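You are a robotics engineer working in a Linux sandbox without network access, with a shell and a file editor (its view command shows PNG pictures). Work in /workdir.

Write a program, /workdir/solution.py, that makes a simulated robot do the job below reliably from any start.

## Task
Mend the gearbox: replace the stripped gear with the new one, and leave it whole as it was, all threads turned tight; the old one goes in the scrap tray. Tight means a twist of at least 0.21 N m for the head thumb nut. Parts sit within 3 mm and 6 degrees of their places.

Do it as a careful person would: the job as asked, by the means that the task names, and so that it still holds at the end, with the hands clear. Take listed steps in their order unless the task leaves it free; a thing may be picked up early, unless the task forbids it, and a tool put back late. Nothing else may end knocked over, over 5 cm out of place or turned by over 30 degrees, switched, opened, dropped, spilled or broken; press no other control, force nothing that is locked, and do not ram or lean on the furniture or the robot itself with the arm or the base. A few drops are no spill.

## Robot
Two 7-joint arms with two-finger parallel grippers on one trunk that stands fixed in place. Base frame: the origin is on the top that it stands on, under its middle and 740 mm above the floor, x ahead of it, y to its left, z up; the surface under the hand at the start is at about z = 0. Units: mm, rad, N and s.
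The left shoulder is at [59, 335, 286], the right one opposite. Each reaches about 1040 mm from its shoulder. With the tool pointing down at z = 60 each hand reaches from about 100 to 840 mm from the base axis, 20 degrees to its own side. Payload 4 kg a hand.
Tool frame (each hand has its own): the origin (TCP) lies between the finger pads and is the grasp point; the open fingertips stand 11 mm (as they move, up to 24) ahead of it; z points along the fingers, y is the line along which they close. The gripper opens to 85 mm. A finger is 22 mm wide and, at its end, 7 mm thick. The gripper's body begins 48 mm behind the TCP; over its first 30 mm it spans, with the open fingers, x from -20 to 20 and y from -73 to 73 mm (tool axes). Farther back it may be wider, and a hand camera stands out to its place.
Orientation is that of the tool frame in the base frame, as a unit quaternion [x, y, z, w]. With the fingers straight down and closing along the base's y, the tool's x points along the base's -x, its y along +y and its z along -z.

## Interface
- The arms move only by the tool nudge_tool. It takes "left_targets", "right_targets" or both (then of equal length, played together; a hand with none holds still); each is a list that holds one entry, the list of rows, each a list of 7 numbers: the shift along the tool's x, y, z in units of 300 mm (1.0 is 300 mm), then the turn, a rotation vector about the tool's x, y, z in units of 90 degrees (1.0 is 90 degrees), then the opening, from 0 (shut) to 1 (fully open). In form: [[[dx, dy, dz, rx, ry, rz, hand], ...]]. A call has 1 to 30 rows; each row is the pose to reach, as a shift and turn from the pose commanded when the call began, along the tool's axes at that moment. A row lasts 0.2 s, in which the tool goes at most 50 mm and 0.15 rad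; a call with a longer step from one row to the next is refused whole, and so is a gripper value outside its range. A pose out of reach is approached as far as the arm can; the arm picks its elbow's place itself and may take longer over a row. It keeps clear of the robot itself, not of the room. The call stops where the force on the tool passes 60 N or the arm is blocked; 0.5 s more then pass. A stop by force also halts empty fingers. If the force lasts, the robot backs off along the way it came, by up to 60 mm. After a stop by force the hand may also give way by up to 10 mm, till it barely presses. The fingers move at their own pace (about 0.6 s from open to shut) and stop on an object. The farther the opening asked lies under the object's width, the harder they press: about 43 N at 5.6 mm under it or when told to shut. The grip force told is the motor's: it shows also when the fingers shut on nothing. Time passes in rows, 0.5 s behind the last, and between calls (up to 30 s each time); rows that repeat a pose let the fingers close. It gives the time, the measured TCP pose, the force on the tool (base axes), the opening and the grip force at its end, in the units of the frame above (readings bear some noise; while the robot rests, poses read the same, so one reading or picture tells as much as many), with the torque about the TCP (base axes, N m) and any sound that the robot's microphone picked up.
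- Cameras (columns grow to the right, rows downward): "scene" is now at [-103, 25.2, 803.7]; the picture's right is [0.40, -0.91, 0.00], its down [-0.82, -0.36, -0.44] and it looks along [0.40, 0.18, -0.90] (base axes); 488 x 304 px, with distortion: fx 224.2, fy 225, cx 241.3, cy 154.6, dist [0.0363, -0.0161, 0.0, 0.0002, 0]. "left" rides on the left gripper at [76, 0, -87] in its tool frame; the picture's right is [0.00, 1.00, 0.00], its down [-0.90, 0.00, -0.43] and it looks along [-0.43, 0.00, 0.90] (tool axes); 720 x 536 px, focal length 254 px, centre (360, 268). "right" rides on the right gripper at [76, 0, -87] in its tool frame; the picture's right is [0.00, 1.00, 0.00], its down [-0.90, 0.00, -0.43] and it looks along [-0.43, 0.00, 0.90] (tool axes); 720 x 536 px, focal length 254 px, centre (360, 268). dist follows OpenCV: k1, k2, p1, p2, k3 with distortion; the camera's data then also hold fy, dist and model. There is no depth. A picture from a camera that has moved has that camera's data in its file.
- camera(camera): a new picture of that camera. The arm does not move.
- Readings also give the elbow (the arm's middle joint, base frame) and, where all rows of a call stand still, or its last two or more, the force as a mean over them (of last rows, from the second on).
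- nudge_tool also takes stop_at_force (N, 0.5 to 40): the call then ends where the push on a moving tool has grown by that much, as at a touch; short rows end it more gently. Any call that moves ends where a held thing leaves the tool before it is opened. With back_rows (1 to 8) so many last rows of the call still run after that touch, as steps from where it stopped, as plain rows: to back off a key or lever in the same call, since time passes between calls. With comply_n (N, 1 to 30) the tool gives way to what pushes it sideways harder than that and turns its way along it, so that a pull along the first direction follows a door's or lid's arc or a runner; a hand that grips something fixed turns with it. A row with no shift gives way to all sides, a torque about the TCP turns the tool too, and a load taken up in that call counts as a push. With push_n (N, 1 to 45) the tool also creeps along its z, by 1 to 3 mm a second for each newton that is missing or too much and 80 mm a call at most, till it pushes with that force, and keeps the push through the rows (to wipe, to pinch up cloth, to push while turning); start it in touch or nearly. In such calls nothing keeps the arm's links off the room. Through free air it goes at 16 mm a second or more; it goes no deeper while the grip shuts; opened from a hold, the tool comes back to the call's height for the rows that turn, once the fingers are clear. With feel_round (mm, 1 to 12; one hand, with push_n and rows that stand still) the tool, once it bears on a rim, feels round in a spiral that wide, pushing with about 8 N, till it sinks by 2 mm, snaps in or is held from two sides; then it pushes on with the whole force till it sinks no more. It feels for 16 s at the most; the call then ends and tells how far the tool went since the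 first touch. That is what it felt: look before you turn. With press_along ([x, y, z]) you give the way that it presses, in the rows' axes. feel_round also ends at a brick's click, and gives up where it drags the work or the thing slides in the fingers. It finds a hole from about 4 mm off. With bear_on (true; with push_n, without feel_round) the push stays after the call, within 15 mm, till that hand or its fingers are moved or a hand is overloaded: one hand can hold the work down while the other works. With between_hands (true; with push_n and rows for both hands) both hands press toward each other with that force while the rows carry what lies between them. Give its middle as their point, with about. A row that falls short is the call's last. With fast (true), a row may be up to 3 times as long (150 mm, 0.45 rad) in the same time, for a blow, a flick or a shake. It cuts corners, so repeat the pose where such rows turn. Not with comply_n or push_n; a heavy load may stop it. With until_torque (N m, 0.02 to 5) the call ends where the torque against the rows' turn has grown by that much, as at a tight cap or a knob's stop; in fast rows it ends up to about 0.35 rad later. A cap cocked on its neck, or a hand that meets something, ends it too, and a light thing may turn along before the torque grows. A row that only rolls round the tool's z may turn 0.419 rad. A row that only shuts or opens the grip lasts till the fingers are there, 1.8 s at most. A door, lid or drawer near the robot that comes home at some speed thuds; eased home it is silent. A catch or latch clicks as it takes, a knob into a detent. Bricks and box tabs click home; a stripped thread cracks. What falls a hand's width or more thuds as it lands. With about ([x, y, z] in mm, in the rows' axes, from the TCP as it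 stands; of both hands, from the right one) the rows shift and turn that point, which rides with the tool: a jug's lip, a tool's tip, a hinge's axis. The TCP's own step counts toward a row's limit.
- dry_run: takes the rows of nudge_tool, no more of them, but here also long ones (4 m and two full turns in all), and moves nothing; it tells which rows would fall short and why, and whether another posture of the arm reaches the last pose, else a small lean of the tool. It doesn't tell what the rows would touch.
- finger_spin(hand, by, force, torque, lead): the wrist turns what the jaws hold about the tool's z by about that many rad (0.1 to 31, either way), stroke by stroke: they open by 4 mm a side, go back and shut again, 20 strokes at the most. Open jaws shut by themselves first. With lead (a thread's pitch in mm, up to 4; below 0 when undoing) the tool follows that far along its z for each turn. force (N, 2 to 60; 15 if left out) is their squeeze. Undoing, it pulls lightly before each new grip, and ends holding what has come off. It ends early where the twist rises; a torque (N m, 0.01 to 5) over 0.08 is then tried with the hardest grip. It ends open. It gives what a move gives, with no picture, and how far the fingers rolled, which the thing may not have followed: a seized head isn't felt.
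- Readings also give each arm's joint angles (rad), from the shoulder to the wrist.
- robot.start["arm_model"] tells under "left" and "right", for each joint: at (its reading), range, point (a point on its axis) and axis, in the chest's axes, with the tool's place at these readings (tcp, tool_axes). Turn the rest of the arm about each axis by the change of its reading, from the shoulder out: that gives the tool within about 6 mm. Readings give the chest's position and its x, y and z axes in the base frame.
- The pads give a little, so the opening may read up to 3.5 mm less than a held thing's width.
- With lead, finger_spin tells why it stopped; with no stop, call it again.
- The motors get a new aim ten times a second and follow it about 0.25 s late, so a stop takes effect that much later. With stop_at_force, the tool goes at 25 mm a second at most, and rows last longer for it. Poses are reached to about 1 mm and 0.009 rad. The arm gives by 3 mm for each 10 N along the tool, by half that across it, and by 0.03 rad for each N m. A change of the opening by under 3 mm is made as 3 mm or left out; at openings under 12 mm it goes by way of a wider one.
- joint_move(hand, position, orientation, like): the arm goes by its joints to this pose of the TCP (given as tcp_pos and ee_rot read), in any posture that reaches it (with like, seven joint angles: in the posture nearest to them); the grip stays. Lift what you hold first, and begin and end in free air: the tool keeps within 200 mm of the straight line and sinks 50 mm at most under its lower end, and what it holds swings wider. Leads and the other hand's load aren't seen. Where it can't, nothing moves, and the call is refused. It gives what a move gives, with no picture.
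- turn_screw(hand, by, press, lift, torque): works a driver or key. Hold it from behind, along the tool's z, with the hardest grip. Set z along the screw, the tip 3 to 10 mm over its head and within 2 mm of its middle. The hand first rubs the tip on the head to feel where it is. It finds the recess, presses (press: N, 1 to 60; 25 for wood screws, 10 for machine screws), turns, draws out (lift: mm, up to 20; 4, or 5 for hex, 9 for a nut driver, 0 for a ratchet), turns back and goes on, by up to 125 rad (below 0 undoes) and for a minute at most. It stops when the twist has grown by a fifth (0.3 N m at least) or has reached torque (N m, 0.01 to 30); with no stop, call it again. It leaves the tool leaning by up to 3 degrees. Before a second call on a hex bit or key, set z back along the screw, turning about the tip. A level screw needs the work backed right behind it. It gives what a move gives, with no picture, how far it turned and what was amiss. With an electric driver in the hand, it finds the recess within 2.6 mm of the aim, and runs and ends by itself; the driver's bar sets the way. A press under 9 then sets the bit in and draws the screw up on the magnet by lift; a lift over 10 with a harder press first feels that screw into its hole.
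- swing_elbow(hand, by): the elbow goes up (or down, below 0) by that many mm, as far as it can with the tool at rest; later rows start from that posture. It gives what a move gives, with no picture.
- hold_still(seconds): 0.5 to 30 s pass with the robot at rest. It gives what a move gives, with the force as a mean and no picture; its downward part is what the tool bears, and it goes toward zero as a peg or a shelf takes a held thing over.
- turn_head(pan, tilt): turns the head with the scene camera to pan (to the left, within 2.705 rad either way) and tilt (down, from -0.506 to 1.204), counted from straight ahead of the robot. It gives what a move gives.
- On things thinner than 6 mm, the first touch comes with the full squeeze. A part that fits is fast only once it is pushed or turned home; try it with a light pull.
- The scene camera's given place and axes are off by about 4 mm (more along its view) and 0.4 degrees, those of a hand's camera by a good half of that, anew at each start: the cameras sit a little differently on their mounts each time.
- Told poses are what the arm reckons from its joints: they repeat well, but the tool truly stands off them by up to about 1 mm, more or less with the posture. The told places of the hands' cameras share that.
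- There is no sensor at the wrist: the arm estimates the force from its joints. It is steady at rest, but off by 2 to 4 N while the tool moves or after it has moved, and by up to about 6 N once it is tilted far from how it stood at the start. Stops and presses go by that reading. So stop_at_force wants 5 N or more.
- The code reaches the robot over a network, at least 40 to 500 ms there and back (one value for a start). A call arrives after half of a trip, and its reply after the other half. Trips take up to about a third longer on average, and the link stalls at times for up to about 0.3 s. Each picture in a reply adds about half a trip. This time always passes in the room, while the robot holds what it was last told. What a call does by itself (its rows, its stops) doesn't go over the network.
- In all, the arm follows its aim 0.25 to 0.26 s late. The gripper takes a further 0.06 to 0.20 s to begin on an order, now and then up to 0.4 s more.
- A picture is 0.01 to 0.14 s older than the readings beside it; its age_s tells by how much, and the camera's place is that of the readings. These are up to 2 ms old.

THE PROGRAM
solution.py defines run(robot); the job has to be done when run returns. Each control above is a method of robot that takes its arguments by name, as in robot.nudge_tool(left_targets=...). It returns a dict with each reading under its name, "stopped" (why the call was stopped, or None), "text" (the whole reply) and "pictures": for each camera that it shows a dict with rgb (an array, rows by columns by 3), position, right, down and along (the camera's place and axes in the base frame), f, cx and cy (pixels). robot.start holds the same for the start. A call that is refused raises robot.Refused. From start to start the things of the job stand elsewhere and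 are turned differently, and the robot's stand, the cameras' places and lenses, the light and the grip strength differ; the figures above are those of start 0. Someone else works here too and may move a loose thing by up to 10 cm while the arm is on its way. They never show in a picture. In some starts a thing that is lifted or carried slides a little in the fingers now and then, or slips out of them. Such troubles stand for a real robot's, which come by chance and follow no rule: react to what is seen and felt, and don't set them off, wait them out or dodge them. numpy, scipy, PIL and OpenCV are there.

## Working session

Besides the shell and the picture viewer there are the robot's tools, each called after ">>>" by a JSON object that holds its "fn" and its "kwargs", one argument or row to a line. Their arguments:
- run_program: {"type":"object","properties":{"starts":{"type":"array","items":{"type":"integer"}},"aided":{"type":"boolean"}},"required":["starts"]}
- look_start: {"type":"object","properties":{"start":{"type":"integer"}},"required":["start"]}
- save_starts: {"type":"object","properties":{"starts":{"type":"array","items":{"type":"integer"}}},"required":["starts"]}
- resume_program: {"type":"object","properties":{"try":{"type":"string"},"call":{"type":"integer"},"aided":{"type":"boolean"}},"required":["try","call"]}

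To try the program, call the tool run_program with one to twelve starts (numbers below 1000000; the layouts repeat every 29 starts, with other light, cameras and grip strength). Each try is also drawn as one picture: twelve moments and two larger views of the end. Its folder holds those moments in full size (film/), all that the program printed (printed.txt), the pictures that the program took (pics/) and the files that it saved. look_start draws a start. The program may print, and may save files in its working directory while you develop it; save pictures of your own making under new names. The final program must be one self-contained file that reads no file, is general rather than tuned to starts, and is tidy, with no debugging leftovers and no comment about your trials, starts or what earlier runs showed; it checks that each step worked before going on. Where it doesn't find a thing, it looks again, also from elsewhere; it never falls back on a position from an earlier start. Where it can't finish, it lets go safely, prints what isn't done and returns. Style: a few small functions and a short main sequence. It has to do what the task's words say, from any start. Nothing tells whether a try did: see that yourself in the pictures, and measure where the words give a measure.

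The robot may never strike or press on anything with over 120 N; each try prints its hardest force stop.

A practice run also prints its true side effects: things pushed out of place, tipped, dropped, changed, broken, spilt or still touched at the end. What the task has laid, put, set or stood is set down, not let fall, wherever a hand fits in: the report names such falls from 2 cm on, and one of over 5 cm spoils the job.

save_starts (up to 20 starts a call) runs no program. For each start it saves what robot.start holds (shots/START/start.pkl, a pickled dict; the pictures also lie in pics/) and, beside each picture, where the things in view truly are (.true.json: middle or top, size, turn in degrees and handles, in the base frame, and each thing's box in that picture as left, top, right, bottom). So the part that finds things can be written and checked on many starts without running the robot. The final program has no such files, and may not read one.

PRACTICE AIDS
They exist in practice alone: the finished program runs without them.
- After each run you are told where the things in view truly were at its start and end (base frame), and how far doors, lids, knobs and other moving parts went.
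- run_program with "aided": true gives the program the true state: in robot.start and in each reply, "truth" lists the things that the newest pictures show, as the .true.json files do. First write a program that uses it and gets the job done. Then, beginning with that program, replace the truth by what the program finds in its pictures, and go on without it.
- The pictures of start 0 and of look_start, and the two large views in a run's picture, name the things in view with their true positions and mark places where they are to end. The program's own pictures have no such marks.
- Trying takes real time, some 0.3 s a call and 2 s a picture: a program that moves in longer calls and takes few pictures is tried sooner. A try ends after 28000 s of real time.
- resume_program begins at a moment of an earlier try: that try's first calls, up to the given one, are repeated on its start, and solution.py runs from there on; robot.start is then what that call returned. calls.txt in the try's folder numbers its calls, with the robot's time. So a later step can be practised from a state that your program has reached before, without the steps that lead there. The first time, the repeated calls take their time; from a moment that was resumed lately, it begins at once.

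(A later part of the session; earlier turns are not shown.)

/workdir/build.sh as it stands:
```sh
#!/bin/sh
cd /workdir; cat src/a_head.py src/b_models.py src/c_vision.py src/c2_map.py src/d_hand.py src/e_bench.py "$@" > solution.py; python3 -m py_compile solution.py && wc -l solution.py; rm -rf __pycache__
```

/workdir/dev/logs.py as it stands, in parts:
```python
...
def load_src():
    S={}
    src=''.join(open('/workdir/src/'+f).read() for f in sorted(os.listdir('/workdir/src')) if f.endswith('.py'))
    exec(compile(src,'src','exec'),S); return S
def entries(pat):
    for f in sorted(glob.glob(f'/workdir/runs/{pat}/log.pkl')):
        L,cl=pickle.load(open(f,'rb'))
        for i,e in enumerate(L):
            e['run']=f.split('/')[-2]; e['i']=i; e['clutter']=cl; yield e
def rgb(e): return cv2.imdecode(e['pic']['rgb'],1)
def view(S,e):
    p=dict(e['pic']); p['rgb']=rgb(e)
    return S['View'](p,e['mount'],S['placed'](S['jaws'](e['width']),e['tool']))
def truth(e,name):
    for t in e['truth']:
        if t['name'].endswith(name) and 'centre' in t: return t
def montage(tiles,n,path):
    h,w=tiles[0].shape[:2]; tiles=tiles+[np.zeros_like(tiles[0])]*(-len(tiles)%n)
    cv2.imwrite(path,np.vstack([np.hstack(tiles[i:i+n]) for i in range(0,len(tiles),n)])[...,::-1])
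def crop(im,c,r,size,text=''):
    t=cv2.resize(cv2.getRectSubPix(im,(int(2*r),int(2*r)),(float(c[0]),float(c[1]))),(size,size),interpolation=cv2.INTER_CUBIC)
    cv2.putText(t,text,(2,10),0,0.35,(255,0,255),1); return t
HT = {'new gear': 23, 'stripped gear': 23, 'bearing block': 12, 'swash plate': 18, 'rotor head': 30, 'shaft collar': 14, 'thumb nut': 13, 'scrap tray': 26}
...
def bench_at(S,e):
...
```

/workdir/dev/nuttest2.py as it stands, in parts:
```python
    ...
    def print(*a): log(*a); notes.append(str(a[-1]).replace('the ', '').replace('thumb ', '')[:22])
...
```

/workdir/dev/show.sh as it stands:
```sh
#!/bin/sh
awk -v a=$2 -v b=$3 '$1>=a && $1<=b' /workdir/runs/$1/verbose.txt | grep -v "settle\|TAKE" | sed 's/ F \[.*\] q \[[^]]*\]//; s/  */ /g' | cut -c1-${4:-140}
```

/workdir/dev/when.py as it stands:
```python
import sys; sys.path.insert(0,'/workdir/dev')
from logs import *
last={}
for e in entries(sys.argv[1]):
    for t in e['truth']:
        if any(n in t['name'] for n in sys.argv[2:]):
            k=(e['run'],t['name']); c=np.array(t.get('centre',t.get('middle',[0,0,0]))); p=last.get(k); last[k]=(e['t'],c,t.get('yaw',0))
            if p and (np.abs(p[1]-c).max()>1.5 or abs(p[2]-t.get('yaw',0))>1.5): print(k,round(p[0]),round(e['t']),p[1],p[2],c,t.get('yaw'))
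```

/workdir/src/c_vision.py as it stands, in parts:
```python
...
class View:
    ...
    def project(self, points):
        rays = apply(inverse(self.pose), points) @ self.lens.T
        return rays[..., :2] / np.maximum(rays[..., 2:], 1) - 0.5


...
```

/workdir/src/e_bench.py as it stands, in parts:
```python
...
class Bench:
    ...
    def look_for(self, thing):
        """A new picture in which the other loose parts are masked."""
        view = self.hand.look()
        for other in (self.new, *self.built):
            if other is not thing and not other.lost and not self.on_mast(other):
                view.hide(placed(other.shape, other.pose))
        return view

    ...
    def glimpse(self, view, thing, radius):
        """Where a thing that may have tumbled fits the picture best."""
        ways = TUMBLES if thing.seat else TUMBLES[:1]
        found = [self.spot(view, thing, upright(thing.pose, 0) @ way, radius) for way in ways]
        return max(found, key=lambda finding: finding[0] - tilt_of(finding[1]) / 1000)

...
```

```bash
cd /workdir && ./build.sh && grep -c "harness\|verbose" solution.py; diff solution.py old/solution044.py; grep -n -A14 "^def drop" dev/mock.py; OMP_NUM_THREADS=1 timeout 550 python3 dev/mock.py "[drop('shaft collar',1)]" 2>&1 | head -12 | cut -c1-160
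```

```text
1214 solution.py
0
623c623,624
<     def ask(self, control, **arguments):
---
>     def call(self, control, **arguments):
>         """Use a control that moves the arm by itself."""
625c626
<             return getattr(self.robot, control)(**arguments)
---
>             reply = self.read(getattr(self.robot, control)(hand=self.side, **arguments))
628,631d628
< 
<     def call(self, control, **arguments):
<         """Use a control that moves the arm by itself."""
<         reply = self.read(self.ask(control, hand=self.side, **arguments))
661c658
<             reply = self.read(self.ask('nudge_tool', **self.rows(part), **options))
---
>             reply = self.read(self.robot.nudge_tool(**self.rows(part), **options))
736c733
<         return 'short' not in self.ask('dry_run', **self.rows(path[::-1 - len(path) // 29][::-1]))['text']
---
>         return 'short' not in self.robot.dry_run(**self.rows(path[::-1 - len(path) // 29][::-1]))['text']
1172d1168
<         self.hand.grip(85)
73:def drop(name,way=None,d=130):
74-    return name,lambda p,s:apart(p.pose,s.M)>d,lambda p,s:shift(200,-250)@turn(z=40)@(np.eye(4) if way is None else shift(z=-S['span'](p.shape,S['TUMBLES'][way])[0])@S['TUMBLES'][way])
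75-if __name__=='__main__':
76-    m=Mock(eval(sys.argv[1]) if len(sys.argv)>1 else ()); S['run'](m)
77-    print('t',round(m.t),[(p.name[:6],S['change'](m.M@shift(z=p.seat),p.pose).round(0).tolist()) for p in m.P])
MOCK: slip shaft collar
Setback: the shaft collar slipped out of the fingers
Setback: the shaft collar is not to be seen
Setback: the shaft collar is not to be seen
Setback: the shaft collar is not to be seen
Setback: the shaft collar is not to be seen
Setback: the shaft collar is not to be seen
Not done: lay aside shaft collar
Not done: lay aside bearing block
Not done: scrap stripped gear
Not done: fit new gear
Not done: fit bearing block
```

```bash
cd /workdir && sed -i 's/^def drop(name,way=None,d=130):/def drop(name,way=None,d=130,at=(200,-250)):/; s/lambda p,s:shift(200,-250)@turn(z=40)/lambda p,s:shift(*at)@turn(z=40)/' dev/mock.py && nproc && for at in "(180,-236)" "(130,-150)"; do (OMP_NUM_THREADS=1 timeout 500 python3 dev/mock.py "[drop('shaft collar',1,at=$at)]" 2>&1 | head -5 | cut -c1-140 | sed "s/^/$at /") & done; wait
```

```text
2
(130,-150) MOCK: slip shaft collar
(130,-150) Setback: the shaft collar slipped out of the fingers
(130,-150) Setback: the shaft collar is not to be seen
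(130,-150) Setback: the shaft collar is not to be seen
(130,-150) Setback: the shaft collar is not to be seen
(180,-236) MOCK: slip shaft collar
(180,-236) Setback: the shaft collar slipped out of the fingers
(180,-236) Setback: the shaft collar is not to be seen
(180,-236) Setback: the shaft collar is not to be seen
(180,-236) Setback: the shaft collar is not to be seen
```

```bash
cd /workdir && cat dev/mock.py | cut -c1-220
```

```text
"""Kinematic stand-in for smoke tests only."""
import sys,os,pickle,numpy as np,cv2
from scipy.spatial.transform import Rotation
S={}; exec(compile(open('/workdir/solution.py').read(),'solution.py','exec'),S) if (os.makedirs('/tmp/mock',exist_ok=True) or os.chdir('/tmp/mock') or 1) else 0
shift,turn,apply,inverse,placed,tilt_of,apart=(S[k] for k in 'shift turn apply inverse placed tilt_of apart'.split())
RGB=dict(background=(150,150,150),red=(190,25,20),green=(70,170,90),blue=(10,40,140),brass=(210,165,55),tan=(205,185,150),black=(18,18,20),steel=(165,167,170),knurl=(190,190,192),hole=(40,40,40))
CAM=np.eye(4); CAM[:3]=np.array([[0,1,0],[-0.902,0,-0.4317],[-0.4317,0,0.902],[76,0,-87]]).T
class Refused(Exception): pass
class Mock:
    Refused=Refused
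    def __init__(s,events=()):
        s.T=dict(left=shift(420,190,330)@S['tool'](0),right=shift(420,-190,380)@S['tool'](0)); s.w=dict(left=85.,right=85.); s.t=0; s.held={}; s.spins=0; s.events=list(events)
        s.M=shift(315,-90)@turn(z=-90); s.tray=shift(265,282)@turn(z=20)
        s.P=[S['make_gear']('stripped gear','tan'),*S['make_stack'](),S['make_gear']('new gear','green')]
        for p in s.P: p.pose=s.M@shift(z=p.seat)
        s.P[-1].pose=shift(200,80); s.P[5].seat=136
        s.start=s.reply(); s.start['pictures']={k:s.pic(k) for k in s.T}; s.start['arm_model']={k:dict(point=[[60,y,-128],[59,y,0]]) for k,y in(('left',330),('right',-330))}
    def reply(s,text='',stopped=None):
        r=dict(text=text,stopped=stopped,clock=s.t,pictures={})
        for k,T in s.T.items():
            r.update({k+'_tcp_pos':T[:3,3].round(1).tolist(),k+'_ee_rot':Rotation.from_matrix(T[:3,:3]).as_quat().tolist(),k+'_gripper_width':s.w[k],k+'_wrist_force':[0,0,0],k+'_joint angles':[0]*6+[np.radians(S['wrap'](
        return r
    def pic(s,k):
        C=s.T[k]@CAM; im=np.full((1072,1440,3),215,np.uint8); sol=placed(S['FRAME'],s.M)+placed(S['TRAY_WALLS'],s.tray)+[S['box']('black',100,200,0,1,shift(520,0)),S['box']('brass',100,100,0,20,shift(320,-470))]
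        for p in s.P: sol+=[(c,v) for c,v in placed(p.shape,p.pose) if np.ptp(v[:,2])>0.01 or v[0,2]>apply(p.pose,S['cloud'](p.shape))[:,2].mean()]
        for c,v in sorted(sol,key=lambda x:round(x[1][:,2].max(),2))+placed(S['jaws'](s.w[k]),s.T[k]):
            q=apply(inverse(C),v)
            if q[:,2].max()>1: S['fill'](im,(q[:,:2]/np.maximum(q[:,2:],1)*254.2+[360,268])*2-0.5,RGB[c])
        return dict(rgb=cv2.resize(im,(720,536),interpolation=cv2.INTER_AREA),right=C[:3,0],down=C[:3,1],along=C[:3,2],position=C[:3,3],f=254.2,cx=360.,cy=268.)
    def camera(s,camera): return dict(pictures={camera:s.pic(camera.replace('scene','left'))})
    def floor(s,p): return p.seat if apart(p.pose,s.M)<1.6 else 142 if apart(p.pose,s.M)<10 else 4 if apart(p.pose,s.tray)<30 else 0
    def low(s,p): return min(v[:,2].min() for c,v in placed(p.shape,p.pose))
    def setw(s,k,w):
        if k in s.held:
            if w<s.w[k]+1: return
            p,_=s.held.pop(k)
            if not any(q is p for q,_ in s.held.values()):
                if s.low(p)-s.floor(p)>6: print('MOCK: dropped',p.name,s.low(p))
                if tilt_of(p.pose)<80: p.pose=shift(*p.pose[:2,3],s.floor(p))@turn(z=S['yaw_of'](p.pose))
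        elif w<s.w[k]:
            tip=s.T[k][:3,3]; c=[]
            for p in s.P:
                q=apply(inverse(s.T[k]),np.concatenate([v for c_,v in placed(p.shape,p.pose)]+[apply(p.pose,S['cloud'](p.shape,2))])); q=q[(abs(q[:,0])<11)&(q[:,2]<S['tip_ahead'](p.grips[0].width))&(q[:,2]>-15)&(abs(q[:,
                if len(q)>5: c.append((p.pose[2,3],p,np.ptp(q[:,1])))
            if c:
                _,p,ww=max(c,key=lambda x:x[0]); ww=min((g.width for g in p.grips),key=lambda x:abs(x-ww))
                if w<ww: s.held[k]=p,inverse(s.T[k])@p.pose; s.w[k]=ww; return
        s.w[k]=w
    def nudge_tool(s,stop_at_force=None,**kw):
        k='left' if 'left_targets' in kw else 'right'; rows=kw[k+'_targets'][0]; T0=s.T[k]; assert 1<=len(rows)<=30; last=T0
        for r in rows:
            T=T0@shift(*np.array(r[:3])*300)@turn(*np.array(r[3:6])*90); d=S['change'](last,T); last=T; s.t+=0.2
            if np.linalg.norm(d[:3])>50 or np.linalg.norm(d[3:])>8.59 or not 0<=r[6]<=1: raise AssertionError(('row',d,r))
            s.T[k]=T; s.setw(k,r[6]*85)
            if k in s.held:
                p,o=s.held[k]; p.pose=T@o; g=s.floor(p)-s.low(p)
                if g>0 and d[2]<0 and stop_at_force: s.T[k]=shift(z=g)@T; p.pose=s.T[k]@o; return s.reply('changed by as much','force')
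                for e in s.events:
                    if e[0]==p.name and e[1](p,s):
                        s.events.remove(e); del s.held[k]; s.w[k]=0; p.pose=e[2](p,s); print('MOCK: slip',p.name); return s.reply('left the tool','the held thing left the tool')
        s.t+=0.5; return s.reply()
    def dry_run(s,**kw): return dict(text='every row is in reach')
    def hold_still(s,seconds): return s.reply()
    def joint_move(s,hand,position,orientation,like=None):
        s.T[hand]=shift(*position)@turn(*Rotation.from_quat(orientation).as_rotvec(degrees=True))
        if hand in s.held: s.held[hand][0].pose=s.T[hand]@s.held[hand][1]
        return s.reply()
    def finger_spin(s,hand,by,force,lead,torque=None):
        s.spins+=1; n=s.P[5]; dz=shift(z=-2*np.sign(by)); s.T[hand]=dz@s.T[hand]; n.pose=dz@n.pose
        if s.spins%3: return s.reply('fingers rolled: 15.7')|{'fingers rolled':15.7}
        if by<0: s.setw(hand,0)
        return s.reply('fingers rolled: 6.5\n'+('it has come off its thread and is still held' if by<0 else 'rose to the torque'))|{'fingers rolled':6.5}
def drop(name,way=None,d=130,at=(200,-250)):
    return name,lambda p,s:apart(p.pose,s.M)>d,lambda p,s:shift(*at)@turn(z=40)@(np.eye(4) if way is None else shift(z=-S['span'](p.shape,S['TUMBLES'][way])[0])@S['TUMBLES'][way])
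if __name__=='__main__':
    m=Mock(eval(sys.argv[1]) if len(sys.argv)>1 else ()); S['run'](m)
    print('t',round(m.t),[(p.name[:6],S['change'](m.M@shift(z=p.seat),p.pose).round(0).tolist()) for p in m.P])
```

```bash
cd /workdir && cat > dev/tumbled.py <<'E'
import sys; sys.path.insert(0,'/workdir/dev')
from logs import *
import collections
S=load_src(); names=sys.argv[2].split(','); seen=collections.Counter(); studies=collections.defaultdict(list)
for e in entries(sys.argv[1]):
    for n in names:
        t=truth(e,n)
        if not t or t['tilt']<30 or e['held']==n or e['clutter'] is None: continue
        c=np.array(t['centre'])
        if e.get('study') and e['study'][1]==n and np.linalg.norm(np.array(e['study'][2])-c[:2])<20:
            studies[e['run'],e['study'][0],n].append(e); continue
        if 'search' not in e['by'] or 'study' in e['by'] or not e['state'][n][1] or seen[e['run'],n]>=2: continue
        seen[e['run'],n]+=1
        b,T=bench_at(S,e); v=b.look_for(T[n]); s,p=b.glimpse(v,T[n],200)
        mid=(p@S['shift'](z=HT[n]/2))[:3,3]
        print('glimpse',e['run'],e['i'],n[:8],c,t['tilt'],f"last {np.linalg.norm(T[n].pose[:2,3]-c[:2]):.0f} score {s:.2f} err {np.linalg.norm(mid[:2]-c[:2]):.0f}",flush=True)
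for (run,i,n),es in list(studies.items())[:14]:
    if len(es)<2: continue
    b,T=bench_at(S,es[0]); t=truth(es[0],n)
    s,p=S['locate']([view(S,e) for e in es],T[n],np.array(es[0]['study'][2])); mid=(p@S['shift'](z=HT[n]/2))[:3,3]
    print('locate',run,i,n[:8],t['tilt'],f"score {s:.2f} tilt {S['tilt_of'](p):.0f} err {np.linalg.norm(mid-t['centre']):.0f}",flush=True)
E
OMP_NUM_THREADS=1 timeout 520 python3 dev/tumbled.py '0[234]*' 'shaft collar' 2>&1 | head -50
```

```text
glimpse 027_start83 131 shaft co [ 141. -213.    7.] 180 last 133 score 0.94 err 1
glimpse 027_start85 44 shaft co [ 201. -169.   10.] 90 last 27 score 0.81 err 1
glimpse 027_start85 48 shaft co [ 201. -169.   10.] 90 last 7 score 0.81 err 1
glimpse 027_start87 54 shaft co [243.  38.  10.] 90 last 38 score 0.90 err 1
glimpse 027_start88 59 shaft co [ 282. -271.   10.] 90 last 61 score 0.85 err 2
glimpse 029_start61 38 shaft co [ 229. -189.   10.] 90 last 119 score 0.94 err 1
glimpse 029_start66 19 shaft co [ 169. -147.    7.] 180 last 95 score 0.99 err 1
glimpse 029_start66 24 shaft co [ 160. -136.   11.] 153 last 17 score 0.65 err 2
locate 026_start72 31 shaft co 90 score 0.90 tilt 90 err 1
locate 026_start74 30 shaft co 90 score 0.68 tilt 90 err 2
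locate 026_start77 31 shaft co 90 score 0.86 tilt 92 err 1
locate 026_start81 29 shaft co 90 score 0.88 tilt 90 err 0
locate 027_start83 132 shaft co 180 score 0.91 tilt 1 err 1
locate 027_start85 45 shaft co 90 score 0.86 tilt 89 err 1
locate 027_start85 49 shaft co 90 score 0.83 tilt 90 err 1
locate 027_start85 53 shaft co 90 score 0.87 tilt 90 err 1
locate 027_start85 57 shaft co 90 score 0.88 tilt 89 err 1
locate 027_start85 61 shaft co 90 score 0.83 tilt 89 err 1
locate 027_start85 65 shaft co 90 score 0.88 tilt 89 err 1
locate 027_start87 55 shaft co 90 score 0.92 tilt 87 err 1
locate 027_start88 60 shaft co 90 score 0.89 tilt 90 err 1
locate 029_start61 39 shaft co 90 score 0.91 tilt 90 err 1
```

```bash
cd /workdir && ./build.sh dev/harness.py dev/inject.py && python3 -m py_compile solution.py
```

```text
1324 solution.py
```

>>> {"fn": "run_program", "kwargs": {
  "starts": [136,137,138,139,140,141,142,143],
  "aided": true
}}

```text
start 136: the program ran to its end; ended at 1322 s after 510 calls; force stops 0; side effects: none; picture: runs/045_start136/film.png
truly, at the start (base frame, mm): new gear middle [249.0, 116.0, 12.0], turned -177.0 degrees; bearing block middle [315.0, -140.0, 62.0], turned -90.0 degrees; swash plate middle [310.0, -140.0, 91.0], turned -90.0 degrees; rotor head middle [315.0, -140.0, 115.0], turned -90.0 degrees; head thumb nut middle [315.0, -140.0, 136.0], turned -90.0 degrees; stripped gear middle [315.0, -140.0, 44.0], turned -90.0 degrees; scrap tray top [409.0, 270.0, 4.0], turned -105.0 degrees; blue tool box lid middle [623.0, -495.0, 270.0], turned to -0.0 degrees (shut 0.0, open 100.0); tail rotor middle [620.0, 75.0, 541.0], turned to -0.0 degrees (shut 0.0, open 360.0); leaflet middle [548.0, -50.0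, 133.0], turned -80.0 degrees; scrap tray middle [409.0, 270.0, 13.0], turned -105.0 degrees; blue tool box middle [631.0, -498.0, 115.0], turned 65.0 degrees; folded orange t-shirt middle [320.0, -523.0, 31.0], turned -89.0 degrees
truly, at the end (base frame, mm): new gear middle [249.0, 116.0, 12.0], turned -177.0 degrees; bearing block middle [316.0, -140.0, 62.0], turned -90.0 degrees; shaft collar middle [198.0, -207.0, 20.0], turned -110.0 degrees; swash plate middle [215.0, -284.0, 9.0], turned -90.0 degrees; rotor head middle [316.0, -300.0, 15.0], turned -120.0 degrees; head thumb nut middle [187.0, -204.0, 7.0], turned 86.0 degrees; stripped gear middle [315.0, -140.0, 44.0], turned -90.0 degrees; scrap tray top [409.0, 270.0, 4.0], turned -105.0 degrees; blue tool box lid middle [623.0, -495.0, 270.0], turned to -0.0 degrees (shut 0.0, open 100.0); scrap tray middle [409.0, 270.0, 13.0], turned -105.0 degrees; folded orange t-shirt middle [320.0, -523.0, 31.0], turned -89.0 degrees; tail rotor middle [620.0, 75.0, 541.0], turned to -0.0 degrees (shut 0.0, open 360.0); folded orange t-shirt middle [329.0, -518.0, 10.0], turned -91.0 degrees; leaflet middle [548.0, -50.0, 133.0], turned -80.0 degrees; blue tool box middle [631.0, -498.0, 115.0], turned 65.0 degrees
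truly, parts that move: blue tool box lid turns from 0 (shut) to 100 (open) degrees: -0 at the start, -0 to -0 on the way, -0 at the end; tail rotor turns from 0 (shut) to 360 (open) degrees: -0 at the start, -0 to -0 on the way, -0 at the end
345 DROP shaft collar from [-133.   -75.1   40. ] -> (array([-116.8,  -67.5,   20. ]), 0)
349 Setback: the shaft collar slipped out of the fingers
538 Setback: the shaft collar is not to be seen
727 Setback: the shaft collar is not to be seen
912 Setback: the shaft collar is not to be seen
1118 Setback: the shaft collar is not to be seen
1313 Setback: the shaft collar is not to be seen
1322 Not done: lay aside shaft collar

start 137: the program ran to its end; ended at 1196 s after 377 calls; force stops 0; side effects: none; picture: runs/045_start137/film.png
truly, at the start (base frame, mm): new gear middle [231.0, 13.0, 12.0], turned 25.0 degrees; bearing block middle [265.0, -140.0, 62.0], turned -90.0 degrees; swash plate middle [260.0, -140.0, 91.0], turned -90.0 degrees; rotor head middle [265.0, -140.0, 115.0], turned -90.0 degrees; head thumb nut middle [265.0, -140.0, 136.0], turned -90.0 degrees; stripped gear middle [265.0, -140.0, 44.0], turned -90.0 degrees; scrap tray top [201.0, 181.0, 4.0], turned -172.0 degrees; tail rotor middle [570.0, 75.0, 541.0], turned to -0.0 degrees (shut 0.0, open 360.0); leaflet middle [549.0, -15.0, 133.0], turned -95.0 degrees; blue tool box lid middle [573.0, -495.0, 270.0], turned to -0.0 degrees (shut 0.0, open 100.0); blue tool box middle [581.0, -498.0, 115.0], turned 65.0 degrees; scrap tray middle [201.0, 181.0, 13.0], turned -172.0 degrees; folded orange t-shirt middle [270.0, -523.0, 31.0], turned -89.0 degrees; folded orange t-shirt middle [279.0, -518.0, 10.0], turned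 -91.0 degrees
truly, at the end (base frame, mm): new gear middle [266.0, -140.0, 44.0], turned 10.0 degrees; bearing block middle [265.0, -140.0, 62.0], turned -90.0 degrees; swash plate middle [260.0, -140.0, 91.0], turned -90.0 degrees; rotor head middle [265.0, -140.0, 115.0], turned -90.0 degrees; head thumb nut middle [265.0, -140.0, 136.0], turned -17.0 degrees; stripped gear middle [200.0, 181.0, 16.0], turned -180.0 degrees; scrap tray top [201.0, 181.0, 4.0], turned -172.0 degrees; blue tool box lid middle [573.0, -495.0, 270.0], turned to -0.0 degrees (shut 0.0, open 100.0); scrap tray middle [201.0, 181.0, 13.0], turned -172.0 degrees; tail rotor middle [570.0, 75.0, 541.0], turned to -0.0 degrees (shut 0.0, open 360.0); folded orange t-shirt middle [270.0, -523.0, 31.0], turned -89.0 degrees; blue tool box middle [581.0, -498.0, 115.0], turned 65.0 degrees; leaflet middle [549.0, -15.0, 133.0], turned -95.0 degrees; folded orange t-shirt middle [279.0, -518.0, 10.0], turned -91.0 degrees
truly, parts that move: tail rotor turns from 0 (shut) to 360 (open) degrees: -0 at the start, -0 to -0 on the way, -0 at the end; blue tool box lid turns from 0 (shut) to 100 (open) degrees: -0 at the start, -0 to -0 on the way, -0 at the end
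356 DROP swash plate from [-97.4 -16.6  79.4] -> (array([-106.6,  -11.5,    9. ]), 0)
362 Setback: the swash plate slipped out of the fingers
562 DROP new gear from [-21.4  38.6 150. ] -> (array([-208.6,   43.5,   12. ]), 180)
568 Setback: the new gear slipped out of the fingers
687 DROP new gear from [-32.4   4.5 150. ] -> (array([-69.6,  -8.5,  26. ]), 21)
694 Setback: the new gear slipped out of the fingers
1196 The gearbox is mended.

start 138: the program ran to its end; ended at 820 s after 269 calls; force stops 0; side effects: rotor gear old was dropped, not set down; picture: runs/045_start138/film.png
truly, at the start (base frame, mm): new gear middle [250.0, 57.0, 12.0], turned -179.0 degrees; bearing block middle [265.0, -140.0, 62.0], turned -90.0 degrees; swash plate middle [260.0, -140.0, 91.0], turned -90.0 degrees; rotor head middle [265.0, -140.0, 115.0], turned -90.0 degrees; head thumb nut middle [265.0, -140.0, 136.0], turned -90.0 degrees; stripped gear middle [265.0, -140.0, 44.0], turned -90.0 degrees; scrap tray top [397.0, 270.0, 4.0], turned -80.0 degrees; leaflet middle [555.0, -80.0, 133.0], turned -90.0 degrees; scrap tray middle [397.0, 270.0, 13.0], turned -80.0 degrees; blue tool box lid middle [573.0, -495.0, 270.0], turned to -0.0 degrees (shut 0.0, open 100.0)
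truly, at the end (base frame, mm): new gear middle [250.0, 57.0, 12.0], turned -179.0 degrees; bearing block middle [361.0, 36.0, 6.0], turned -120.0 degrees; shaft collar middle [170.0, -285.0, 7.0], turned -150.0 degrees; swash plate middle [103.0, -136.0, 9.0], turned -150.0 degrees; rotor head middle [266.0, -300.0, 15.0], turned -120.0 degrees; head thumb nut middle [152.0, -205.0, 7.0], turned -2.0 degrees; scrap tray top [397.0, 271.0, 4.0], turned -80.0 degrees; blue tool box lid middle [573.0, -495.0, 270.0], turned to -0.0 degrees (shut 0.0, open 100.0); scrap tray middle [397.0, 271.0, 13.0], turned -80.0 degrees; folded orange t-shirt middle [270.0, -523.0, 31.0], turned -89.0 degrees; blue tool box middle [581.0, -498.0, 115.0], turned 65.0 degrees; folded orange t-shirt middle [279.0, -518.0, 10.0], turned -91.0 degrees
truly, parts that move: blue tool box lid turns from 0 (shut) to 100 (open) degrees: -0 at the start, -0 to -0 on the way, -0 at the end
422 Setback: the stripped gear slipped out of the fingers
465 DROP stripped gear from [146.2 347.5  40. ] -> (array([154.5, 303.8,  12. ]), 0)
470 Setback: the stripped gear slipped out of the fingers
524 DROP stripped gear from [313.7 291.6 288. ] -> (array([ 233.5,  269.8, -688. ]), 0)
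530 Setback: the stripped gear slipped out of the fingers
619 Setback: the stripped gear is not to be seen
697 Setback: the stripped gear is not to be seen
804 Setback: the stripped gear is not to be seen
820 Not done: scrap stripped gear

start 139: the program ran to its end; ended at 1066 s after 311 calls; force stops 0; side effects: none; picture: runs/045_start139/film.png
truly, at the start (base frame, mm): new gear middle [254.0, 78.0, 12.0], turned -10.0 degrees; bearing block middle [265.0, -140.0, 62.0], turned -90.0 degrees; swash plate middle [260.0, -140.0, 91.0], turned -90.0 degrees; rotor head middle [265.0, -140.0, 115.0], turned -90.0 degrees; head thumb nut middle [265.0, -140.0, 136.0], turned -90.0 degrees; stripped gear middle [265.0, -140.0, 44.0], turned -90.0 degrees; scrap tray top [253.0, 282.0, 4.0], turned -53.0 degrees; tail rotor middle [570.0, 75.0, 541.0], turned to -0.0 degrees (shut 0.0, open 360.0); blue tool box lid middle [573.0, -495.0, 270.0], turned to -0.0 degrees (shut 0.0, open 100.0); leaflet middle [534.0, -29.0, 133.0], turned -94.0 degrees; blue tool box middle [581.0, -498.0, 115.0], turned 65.0 degrees; scrap tray middle [253.0, 282.0, 13.0], turned -53.0 degrees
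truly, at the end (base frame, mm): new gear middle [265.0, -140.0, 44.0], turned 66.0 degrees; bearing block middle [265.0, -140.0, 62.0], turned -90.0 degrees; swash plate middle [260.0, -140.0, 91.0], turned -90.0 degrees; rotor head middle [265.0, -140.0, 115.0], turned -89.0 degrees; head thumb nut middle [265.0, -140.0, 136.0], turned -15.0 degrees; stripped gear middle [254.0, 284.0, 16.0], turned -113.0 degrees; scrap tray top [253.0, 282.0, 4.0], turned -53.0 degrees; blue tool box lid middle [573.0, -495.0, 270.0], turned to -0.0 degrees (shut 0.0, open 100.0); scrap tray middle [253.0, 282.0, 13.0], turned -53.0 degrees; tail rotor middle [570.0, 75.0, 541.0], turned to -0.0 degrees (shut 0.0, open 360.0); folded orange t-shirt middle [270.0, -523.0, 31.0], turned -89.0 degrees; leaflet middle [534.0, -29.0, 133.0], turned -94.0 degrees; blue tool box middle [581.0, -498.0, 115.0], turned 65.0 degrees; folded orange t-shirt middle [279.0, -518.0, 10.0], turned -91.0 degrees
truly, parts that move: tail rotor turns from 0 (shut) to 360 (open) degrees: -0 at the start, -0 to -0 on the way, -0 at the end; blue tool box lid turns from 0 (shut) to 100 (open) degrees: -0 at the start, -0 to -0 on the way, -0 at the end
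462 DROP stripped gear from [ 13.4 362.6  40. ] -> (array([ 32.1, 318.2,  12. ]), 0)
468 Setback: the stripped gear slipped out of the fingers
515 DROP stripped gear from [ -2.9 407.8  40. ] -> (array([ 37.1, 322.2,  12. ]), 0)
521 Setback: the stripped gear slipped out of the fingers
687 DROP swash plate from [-145.1   -6.6   40.1] -> (array([-155.9,   -0.8,    9. ]), 0)
693 Setback: the swash plate slipped out of the fingers
1066 The gearbox is mended.

start 140: the program ran to its end; ended at 1098 s after 409 calls; force stops 0; side effects: none; picture: runs/045_start140/film.png
truly, at the start (base frame, mm): new gear middle [396.0, 221.0, 12.0], turned -137.0 degrees; bearing block middle [315.0, -90.0, 62.0], turned -90.0 degrees; swash plate middle [310.0, -90.0, 91.0], turned -90.0 degrees; rotor head middle [315.0, -90.0, 115.0], turned -90.0 degrees; head thumb nut middle [315.0, -90.0, 136.0], turned -90.0 degrees; stripped gear middle [315.0, -90.0, 44.0], turned -90.0 degrees; scrap tray top [219.0, 294.0, 4.0], turned -102.0 degrees; leaflet middle [585.0, 52.0, 133.0], turned -92.0 degrees; blue tool box lid middle [623.0, -445.0, 270.0], turned to -0.0 degrees (shut 0.0, open 100.0); scrap tray middle [219.0, 294.0, 13.0], turned -102.0 degrees; blue tool box middle [631.0, -448.0, 115.0], turned 65.0 degrees; folded orange t-shirt middle [320.0, -473.0, 31.0], turned -89.0 degrees
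truly, at the end (base frame, mm): new gear middle [314.0, -90.0, 44.0], turned -108.0 degrees; bearing block middle [315.0, -91.0, 62.0], turned -90.0 degrees; shaft collar middle [264.0, -107.0, 15.0], turned -47.0 degrees; swash plate middle [215.0, -229.0, 9.0], turned -90.0 degrees; rotor head middle [315.0, -251.0, 15.0], turned -120.0 degrees; head thumb nut middle [186.0, -155.0, 7.0], turned 86.0 degrees; stripped gear middle [220.0, 290.0, 16.0], turned -135.0 degrees; scrap tray top [219.0, 294.0, 4.0], turned -102.0 degrees; blue tool box lid middle [623.0, -445.0, 270.0], turned to -0.0 degrees (shut 0.0, open 100.0); scrap tray middle [219.0, 294.0, 13.0], turned -102.0 degrees; folded orange t-shirt middle [320.0, -473.0, 31.0], turned -89.0 degrees; leaflet middle [585.0, 52.0, 133.0], turned -92.0 degrees; folded orange t-shirt middle [328.0, -468.0, 10.0], turned -91.0 degrees; blue tool box middle [631.0, -448.0, 115.0], turned 65.0 degrees
truly, parts that move: blue tool box lid turns from 0 (shut) to 100 (open) degrees: -0 at the start, -0 to -0 on the way, -0 at the end
375 DROP shaft collar from [-96.9 -17.2  88.5] -> (array([-172.3,   12.5,    7. ]), 180)
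381 Setback: the shaft collar slipped out of the fingers
597 DROP shaft collar from [-67.6 -16.5 121.1] -> (array([ -68.3, -113.5,   11. ]), 26)
603 Setback: the shaft collar slipped out of the fingers
684 DROP shaft collar from [-23.   -8.1 150. ] -> (array([-50.3, -17.5,  15. ]), 0)
690 Setback: the shaft collar slipped out of the fingers
723 Setback: the fingers cannot get at the shaft collar
771 Setback: the fingers met something on the way to the shaft collar
818 Setback: the fingers met something on the way to the shaft collar
1087 Setback: the fingers met something on the way to the shaft collar
1098 Not done: fit shaft collar

start 141: the program ran to its end; ended at 806 s after 336 calls; force stops 0; side effects: none; picture: runs/045_start141/film.png
truly, at the start (base frame, mm): new gear middle [213.0, 75.0, 12.0], turned 130.0 degrees; bearing block middle [265.0, -90.0, 62.0], turned -90.0 degrees; swash plate middle [260.0, -90.0, 91.0], turned -90.0 degrees; rotor head middle [265.0, -90.0, 115.0], turned -90.0 degrees; head thumb nut middle [265.0, -90.0, 136.0], turned -90.0 degrees; stripped gear middle [265.0, -90.0, 44.0], turned -90.0 degrees; scrap tray top [288.0, 347.0, 4.0], turned -92.0 degrees; tail rotor middle [570.0, 124.0, 541.0], turned to -0.0 degrees (shut 0.0, open 360.0); scrap tray middle [288.0, 347.0, 13.0], turned -92.0 degrees; leaflet middle [502.0, -23.0, 133.0], turned -81.0 degrees; blue tool box lid middle [573.0, -445.0, 270.0], turned to -0.0 degrees (shut 0.0, open 100.0)
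truly, at the end (base frame, mm): new gear middle [266.0, -90.0, 44.0], turned -140.0 degrees; bearing block middle [265.0, -90.0, 62.0], turned -90.0 degrees; shaft collar middle [215.0, -110.0, 15.0], turned -160.0 degrees; swash plate middle [163.0, -235.0, 9.0], turned -91.0 degrees; rotor head middle [265.0, -251.0, 15.0], turned -120.0 degrees; head thumb nut middle [137.0, -154.0, 7.0], turned -98.0 degrees; stripped gear middle [288.0, 348.0, 16.0], turned -120.0 degrees; scrap tray top [288.0, 347.0, 4.0], turned -92.0 degrees; blue tool box lid middle [573.0, -445.0, 270.0], turned to -0.0 degrees (shut 0.0, open 100.0); scrap tray middle [288.0, 347.0, 13.0], turned -92.0 degrees; tail rotor middle [570.0, 124.0, 541.0], turned to -0.0 degrees (shut 0.0, open 360.0); leaflet middle [502.0, -23.0, 133.0], turned -81.0 degrees; folded orange t-shirt middle [270.0, -473.0, 31.0], turned -89.0 degrees; blue tool box middle [581.0, -448.0, 115.0], turned 65.0 degrees; folded orange t-shirt middle [278.0, -468.0, 10.0], turned -91.0 degrees
truly, parts that move: tail rotor turns from 0 (shut) to 360 (open) degrees: -0 at the start, -0 to -0 on the way, -0 at the end; blue tool box lid turns from 0 (shut) to 100 (open) degrees: -0 at the start, -0 to -0 on the way, -0 at the end
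330 DROP swash plate from [-17.6 -35.2 150. ] -> (array([-137.3,  -92.3,   16. ]), 17)
334 Setback: the swash plate slipped out of the fingers
440 DROP bearing block from [-31.3 130.3  40. ] -> (array([-32.3, 111.7,  13. ]), 11)
444 Setback: the bearing block slipped out of the fingers
615 DROP shaft collar from [-78.4 -44.5 101.3] -> (array([-49.3, -20.3,  15. ]), 0)
619 Setback: the shaft collar slipped out of the fingers
656 Setback: the fingers met something on the way to the shaft collar
706 Setback: the fingers cannot get at the shaft collar
736 Setback: the fingers cannot get at the shaft collar
766 Setback: the fingers cannot get at the shaft collar
795 Setback: the fingers cannot get at the shaft collar
806 Not done: fit shaft collar

start 142: the program ran to its end; ended at 1448 s after 533 calls; force stops 0; side effects: none; picture: runs/045_start142/film.png
truly, at the start (base frame, mm): new gear middle [212.0, 100.0, 12.0], turned -27.0 degrees; bearing block middle [265.0, -140.0, 62.0], turned -90.0 degrees; swash plate middle [260.0, -140.0, 91.0], turned -90.0 degrees; rotor head middle [265.0, -140.0, 115.0], turned -90.0 degrees; head thumb nut middle [265.0, -140.0, 136.0], turned -90.0 degrees; stripped gear middle [265.0, -140.0, 44.0], turned -90.0 degrees; scrap tray top [251.0, 310.0, 4.0], turned -86.0 degrees; tail rotor middle [570.0, 75.0, 541.0], turned to -0.0 degrees (shut 0.0, open 360.0); leaflet middle [498.0, -43.0, 133.0], turned -90.0 degrees; blue tool box lid middle [573.0, -495.0, 270.0], turned to -0.0 degrees (shut 0.0, open 100.0); scrap tray middle [251.0, 310.0, 13.0], turned -86.0 degrees; blue tool box middle [581.0, -498.0, 115.0], turned 65.0 degrees
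truly, at the end (base frame, mm): new gear middle [266.0, -140.0, 44.0], turned 66.0 degrees; bearing block middle [265.0, -140.0, 62.0], turned 90.0 degrees; swash plate middle [260.0, -140.0, 91.0], turned -90.0 degrees; rotor head middle [265.0, -139.0, 115.0], turned -90.0 degrees; head thumb nut middle [265.0, -140.0, 136.0], turned -31.0 degrees; stripped gear middle [252.0, 311.0, 16.0], turned 113.0 degrees; scrap tray top [251.0, 310.0, 4.0], turned -86.0 degrees; blue tool box lid middle [573.0, -495.0, 270.0], turned to -0.0 degrees (shut 0.0, open 100.0); scrap tray middle [251.0, 310.0, 13.0], turned -86.0 degrees; tail rotor middle [570.0, 75.0, 541.0], turned to -0.0 degrees (shut 0.0, open 360.0); leaflet middle [508.0, -38.0, 133.0], turned -93.0 degrees; folded orange t-shirt middle [270.0, -523.0, 31.0], turned -89.0 degrees; blue tool box middle [581.0, -498.0, 115.0], turned 65.0 degrees; folded orange t-shirt middle [279.0, -518.0, 10.0], turned -91.0 degrees
truly, parts that move: tail rotor turns from 0 (shut) to 360 (open) degrees: -0 at the start, -0 to -0 on the way, -0 at the end; blue tool box lid turns from 0 (shut) to 100 (open) degrees: -0 at the start, -0 to -0 on the way, -0 at the end
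339 Setback: the shaft collar slipped out of the fingers
401 DROP bearing block from [-0.  76.8 78. ] -> (array([-124.9,  144.2,    6. ]), 0)
405 Setback: the bearing block slipped out of the fingers
501 DROP stripped gear from [ 35.1  64.7 126. ] -> (array([ 10.1, 151.2,  24. ]), 0)
505 Setback: the stripped gear slipped out of the fingers
706 Setback: the stripped gear does not stay in view
930 Setback: the bearing block is not to be seen
1088 DROP shaft collar from [ -68.9 -110.1   47.9] -> (array([ -93.9, -136.8,    7. ]), 0)
1092 Setback: the shaft collar slipped out of the fingers
1448 The gearbox is mended.

start 143: the program ran to its end; ended at 501 s after 162 calls; force stops 0; side effects: rotor gear is still touched; picture: runs/045_start143/film.png
truly, at the start (base frame, mm): new gear middle [251.0, 88.0, 12.0], turned -119.0 degrees; bearing block middle [315.0, -90.0, 62.0], turned -90.0 degrees; swash plate middle [310.0, -90.0, 91.0], turned -90.0 degrees; rotor head middle [315.0, -90.0, 115.0], turned -90.0 degrees; head thumb nut middle [315.0, -90.0, 136.0], turned -90.0 degrees; stripped gear middle [315.0, -90.0, 44.0], turned -90.0 degrees; scrap tray top [234.0, 291.0, 4.0], turned 158.0 degrees; tail rotor middle [620.0, 125.0, 541.0], turned to -0.0 degrees (shut 0.0, open 360.0); leaflet middle [554.0, 105.0, 133.0], turned -82.0 degrees; scrap tray middle [234.0, 291.0, 13.0], turned 158.0 degrees; blue tool box lid middle [623.0, -445.0, 270.0], turned to -0.0 degrees (shut 0.0, open 100.0)
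truly, at the end (base frame, mm): new gear middle [404.0, 48.0, 76.0], turned -132.0 degrees; bearing block middle [362.0, 103.0, 6.0], turned 60.0 degrees; shaft collar middle [123.0, -187.0, 7.0], turned -119.0 degrees; swash plate middle [214.0, -234.0, 9.0], turned -90.0 degrees; rotor head middle [314.0, -250.0, 15.0], turned -120.0 degrees; head thumb nut middle [187.0, -154.0, 7.0], turned 89.0 degrees; stripped gear middle [233.0, 291.0, 16.0], turned -135.0 degrees; scrap tray top [234.0, 291.0, 4.0], turned 158.0 degrees; leaflet middle [554.0, 105.0, 133.0], turned -82.0 degrees; scrap tray middle [234.0, 291.0, 13.0], turned 158.0 degrees; blue tool box lid middle [623.0, -445.0, 270.0], turned to -0.0 degrees (shut 0.0, open 100.0); folded orange t-shirt middle [320.0, -473.0, 31.0], turned -89.0 degrees; folded orange t-shirt middle [328.0, -468.0, 10.0], turned -91.0 degrees; blue tool box middle [631.0, -448.0, 115.0], turned 65.0 degrees
truly, parts that move: tail rotor turns from 0 (shut) to 360 (open) degrees: -0 at the start, -0 to -0 on the way, -0 at the end; blue tool box lid turns from 0 (shut) to 100 (open) degrees: -0 at the start, -0 to -0 on the way, -0 at the end
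441 DROP new gear from [ -9.7   4.7 150. ] -> (array([-159.9,   96.1,   12. ]), 180)
446 Setback: the new gear slipped out of the fingers
e
    self.travel(self.choose(self.parking(part), self.hand.width + SPARE, obstacles))
    ~~~~~~~~~~~^^^^^^^^^^^^^^^^^^^^^^^^^^^^^^^^^^^^^^^^^^^^^^^^^^^^^^^^^^^^^^^^^^^^^
  File "solution.py", line 958, in travel
    self.hand.follow(self.route(goal))
    ~~~~~~~~~~~~~~~~^^^^^^^^^^^^^^^^^^
  File "solution.py", line 1312, in follow
    self.read(self.robot.nudge_tool(**rows)); self.pose = self.measured
              ~~~~~~~~~~~~~~~~~~~~~^^^^^^^^
           ~~~~~~~~~~~~^^
Refused: 1.0952941176470588 is not a number from 0 to 1
```

```bash
cd /workdir && ./build.sh
```

```text
1214 solution.py
```

```bash
cd /workdir && dev/show.sh 045_start138 495 526 150 | grep -v track; echo; dev/show.sh 045_start141 619 707 170 | grep -v "track"; echo; python3 dev/when.py '045*' leaflet | head
```

```text
 497.0 . l [441.1 84.8 111.3] h-150 p30 w85.2 
 500.6 . l [332.3 114. 89.9] h-150 p30 w85.2 
 504.3 . l [361.1 222.7 90.8] h-150 p30 w85.2 
 504.3 study #21 0.99 stripped gear [418.5 163.9] [418.6 165.6 0. ] y-107.7 t0 true [419.0, 164.0, 12.0] -94.0 tilt 0 ERR [-0.4 1.6 -0.5] 0.0 19s
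 504.3 SCRAP stripped gear
 504.3 grip 0 lean 30
 508.9 . l [361. 222.6 90.7] h-150 p30 w40.0 
 511.7 . l [414.8 159.6 64.6] h-123 p30 w40.0 
 511.7 see stripped gear True [418.5 164.9 0. ] y-107.7 t0 true [419.0, 164.0, 12.0] -94.0 tilt 0 ERR [-0.5 0.9 -0.5] 0.0
 513.2 . l [414.8 159.7 64.7] h-123 p30 w40.0 
 515.6 . l [414.7 159.3 35. ] h-123 p30 w40.0 
 516.8 . l [414.6 159.4 35. ] h-123 p30 w26.8 
 522.0 . l [575.4 155.7 323.3] h-179 p30 w26.8 
 524.4 . l [565.5 158.7 322.6] h136 p30 w38.8 ['heard: thud']
 524.4 DROP stripped gear from [313.7 291.6 288. ] -> (array([ 233.5, 269.8, -688. ]), 0)

 619.8 . l [ 196.3 -123.6 141.1] h72 p30 w11.9 
 621.8 . l [ 195.9 -122.4 300.1] h72 p30 w11.9 
 625.2 . l [289.9 201.1 328.6] h70 p28 w11.9 
 626.5 . l [290. 200.9 329.5] h70 p28 w85.0 
 627.4 . l [290.3 199.8 329.5] h70 p28 w85.0 
 627.4 FIT shaft collar
 627.4 SEARCH shaft collar
 632.5 . l [ 194.4 -130.3 219.5] h90 p30 w85.0 
 633.3 . l [ 194.6 -130.2 219.8] h90 p30 w85.0 
 639.7 . l [192.2 -29.4 129. ] h30 p30 w85.0 
 643.5 . l [301.7 -58.7 90.8] h30 p30 w85.0 
 647.1 . l [ 272.4 -167.7 137.3] h30 p30 w85.0 
 647.1 study #39 0.81 shaft collar [ 214.8 -108.6] [ 213.9 -108.6 10. ] y-122.3 t5 true [215.0, -110.0, 15.0] -160.0 tilt 0 ERR [-0.7 1. 2. ] 0.0 14s
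 647.1 grip 1 lean 5
 650.4 . l [ 272.1 -167.8 137.4] h30 p30 w34.3 
 653.4 . l [ 215.6 -110.3 73.9] h13 p4 w34.3 
 653.4 see shaft collar True [ 213.2 -108.6 10. ] y-122.3 t5 true [215.0, -110.0, 15.0] -160.0 tilt 0 ERR [-1.5 1. 2. ] 0.0
 654.5 . l [ 214.8 -109.7 74.2] h13 p4 w34.3 
 656.4 . l [ 214.5 -110.3 59.4] h13 p4 w34.3 ['stopped in row 6 (left hand): the force on the tool changed by as much as was asked; the commanded pose now li']
 656.4 Setback: the fingers met something on the way to the shaft collar
 656.4 LET_GO
 657.4 . l [ 214.5 -110.4 59.4] h13 p4 w46.5 
 660.1 . l [ 214.3 -109.9 300.8] h13 p4 w46.5 
 663.2 . l [290.1 200.2 331. ] h70 p28 w46.5 
 664.4 . l [290. 200.1 331. ] h70 p28 w85.0 
 665.3 . l [290.4 199. 329.8] h70 p28 w85.0 
 665.3 SEARCH shaft collar
 670.2 . l [ 212.6 -108.4 220.6] h90 p30 w85.0 
 676.3 . l [192. -29.6 129.3] h30 p30 w85.0 
 680.1 . l [300.9 -59. 91. ] h30 p30 w85.0 
 683.6 . l [ 271.6 -167.8 138.2] h30 p30 w85.0 
 683.6 study #44 0.81 shaft collar [ 214.8 -109. ] [ 213.4 -108.4 10.1] y-157.9 t6 true [215.0, -110.0, 15.0] -160.0 tilt 0 ERR [-1. 1.1 2.1] -0.0 15s
 683.6 LAY_ASIDE thumb nut
 683.6 grip 0 lean 30
 686.7 . l [ 271.8 -167.9 138.1] h30 p30 w42.7 
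 689.9 . l [ 155.5 -149.1 64.6] h60 p30 w42.7 
 689.9 see thumb nut True [ 152.1 -154. 0. ] y0.1 t0 true [152.0, -154.0, 7.0] -2.0 tilt 0 ERR [ 0.1 -0. -0.5] 0.0
 691.0 . l [ 155.4 -148.4 64.9] h60 p30 w42.7 
 693.6 . l [ 155.5 -148.5 28.5] h60 p30 w42.7 
 695.1 . l [ 155.2 -148.4 28.5] h60 p30 w29.7 
 699.6 . l [ 141.7 -156.8 68.3] h-30 p30 w29.7 
 699.6 LOWER
 702.8 . l [ 142.2 -156.4 28.6] h-30 p30 w29.7 ['stopped in row 12 (left hand): the force on the tool changed by as much as was asked; the commanded pose now l']
 702.8 lower -> 0.0
 703.8 . l [ 142.1 -156.4 28.5] h-30 p30 w41.6 
 704.5 . l [ 150.2 -161.6 46.4] h-30 p30 w41.6 
 706.1 . l [ 150.2 -161.7 64.4] h-30 p30 w41.6 
 706.1 see thumb nut True [ 136.2 -154.6 0. ] y-89.6 t0 true [137.0, -154.0, 7.0] -98.0 tilt 0 ERR [-0.8 -0.6 -0.5] -0.0
 706.1 FIT shaft collar
 706.1 Setback: the fingers cannot get at the shaft collar
 706.1 LET_GO

('045_start142', 'leaflet') 883 910 [498. -43. 133.] -90.0 [508. -38. 133.] -93.0
```

```bash
cd /workdir && dev/show.sh 045_start140 690 820 170 | grep "study\|see\|grip\|Setback\|changed\|force" | head -30; cat > dev/crops.py <<'E'
import sys; sys.path.insert(0,'/workdir/dev')
from logs import *
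S=load_src(); tiles=[]
for spec in sys.argv[1:]:
    run,name,t0,t1=spec.split(':'); n=0
    for e in entries(run):
        t=truth(e,name)
        if t and float(t0)<=e['t']<=float(t1) and n<6:
            v=view(S,e); c=v.project(np.array([t['centre']]))[0]
            if 0<c[0]<720 and 0<c[1]<536: tiles.append(crop(rgb(e),c,70,240,f"{run[-3:]} #{e['i']} {e['t']:.0f}s")); n+=1
montage(tiles,6,'/tmp/crops.png')
E
python3 dev/crops.py "045_start141:shaft collar:619:707" "045_start140:shaft collar:690:820" "045_start136:shaft collar:349:420"
```

```text
 723.1 study #41 0.79 shaft collar [ 262.6 -107.4] [ 263. -106.1 9.7] y-145.8 t5 true [264.0, -107.0, 15.0] -47.0 tilt 0 ERR [-0.9 0.3 1.7] 0.0 15s
 723.1 Setback: the fingers cannot get at the shaft collar
 759.4 study #45 0.78 shaft collar [ 262.8 -106.9] [ 262.8 -105.9 9.5] y-149.5 t6 true [264.0, -107.0, 15.0] -47.0 tilt 0 ERR [-1. 0.4 1.4] 0.0 15s
 759.4 grip 1 lean 6
 767.0 see shaft collar True [ 262.6 -105.7 9.5] y-149.5 t6 true [264.0, -107.0, 15.0] -47.0 tilt 0 ERR [-1.2 0.6 1.4] 0.0
 771.4 . l [ 263.8 -107.8 56.9] h16 p5 w33.9 ['stopped in row 7 (left hand): the force on the tool changed by as much as was asked; the commanded pose now li']
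 771.4 Setback: the fingers met something on the way to the shaft collar
 805.8 study #50 0.78 shaft collar [ 262.8 -106.8] [ 262.3 -106.3 9.6] y-152.0 t6 true [264.0, -107.0, 15.0] -47.0 tilt 0 ERR [-1.2 0.2 1.5] -0.0 13s
 805.8 grip 1 lean 6
 813.8 see shaft collar True [ 261.8 -106.2 9.6] y-152.0 t6 true [264.0, -107.0, 15.0] -47.0 tilt 0 ERR [-1.7 0.3 1.5] -0.0
 818.0 . l [ 263.5 -108.2 60.4] h13 p6 w34.5 ['stopped in row 6 (left hand): the force on the tool changed by as much as was asked; the commanded pose now li']
 818.0 Setback: the fingers met something on the way to the shaft collar
```

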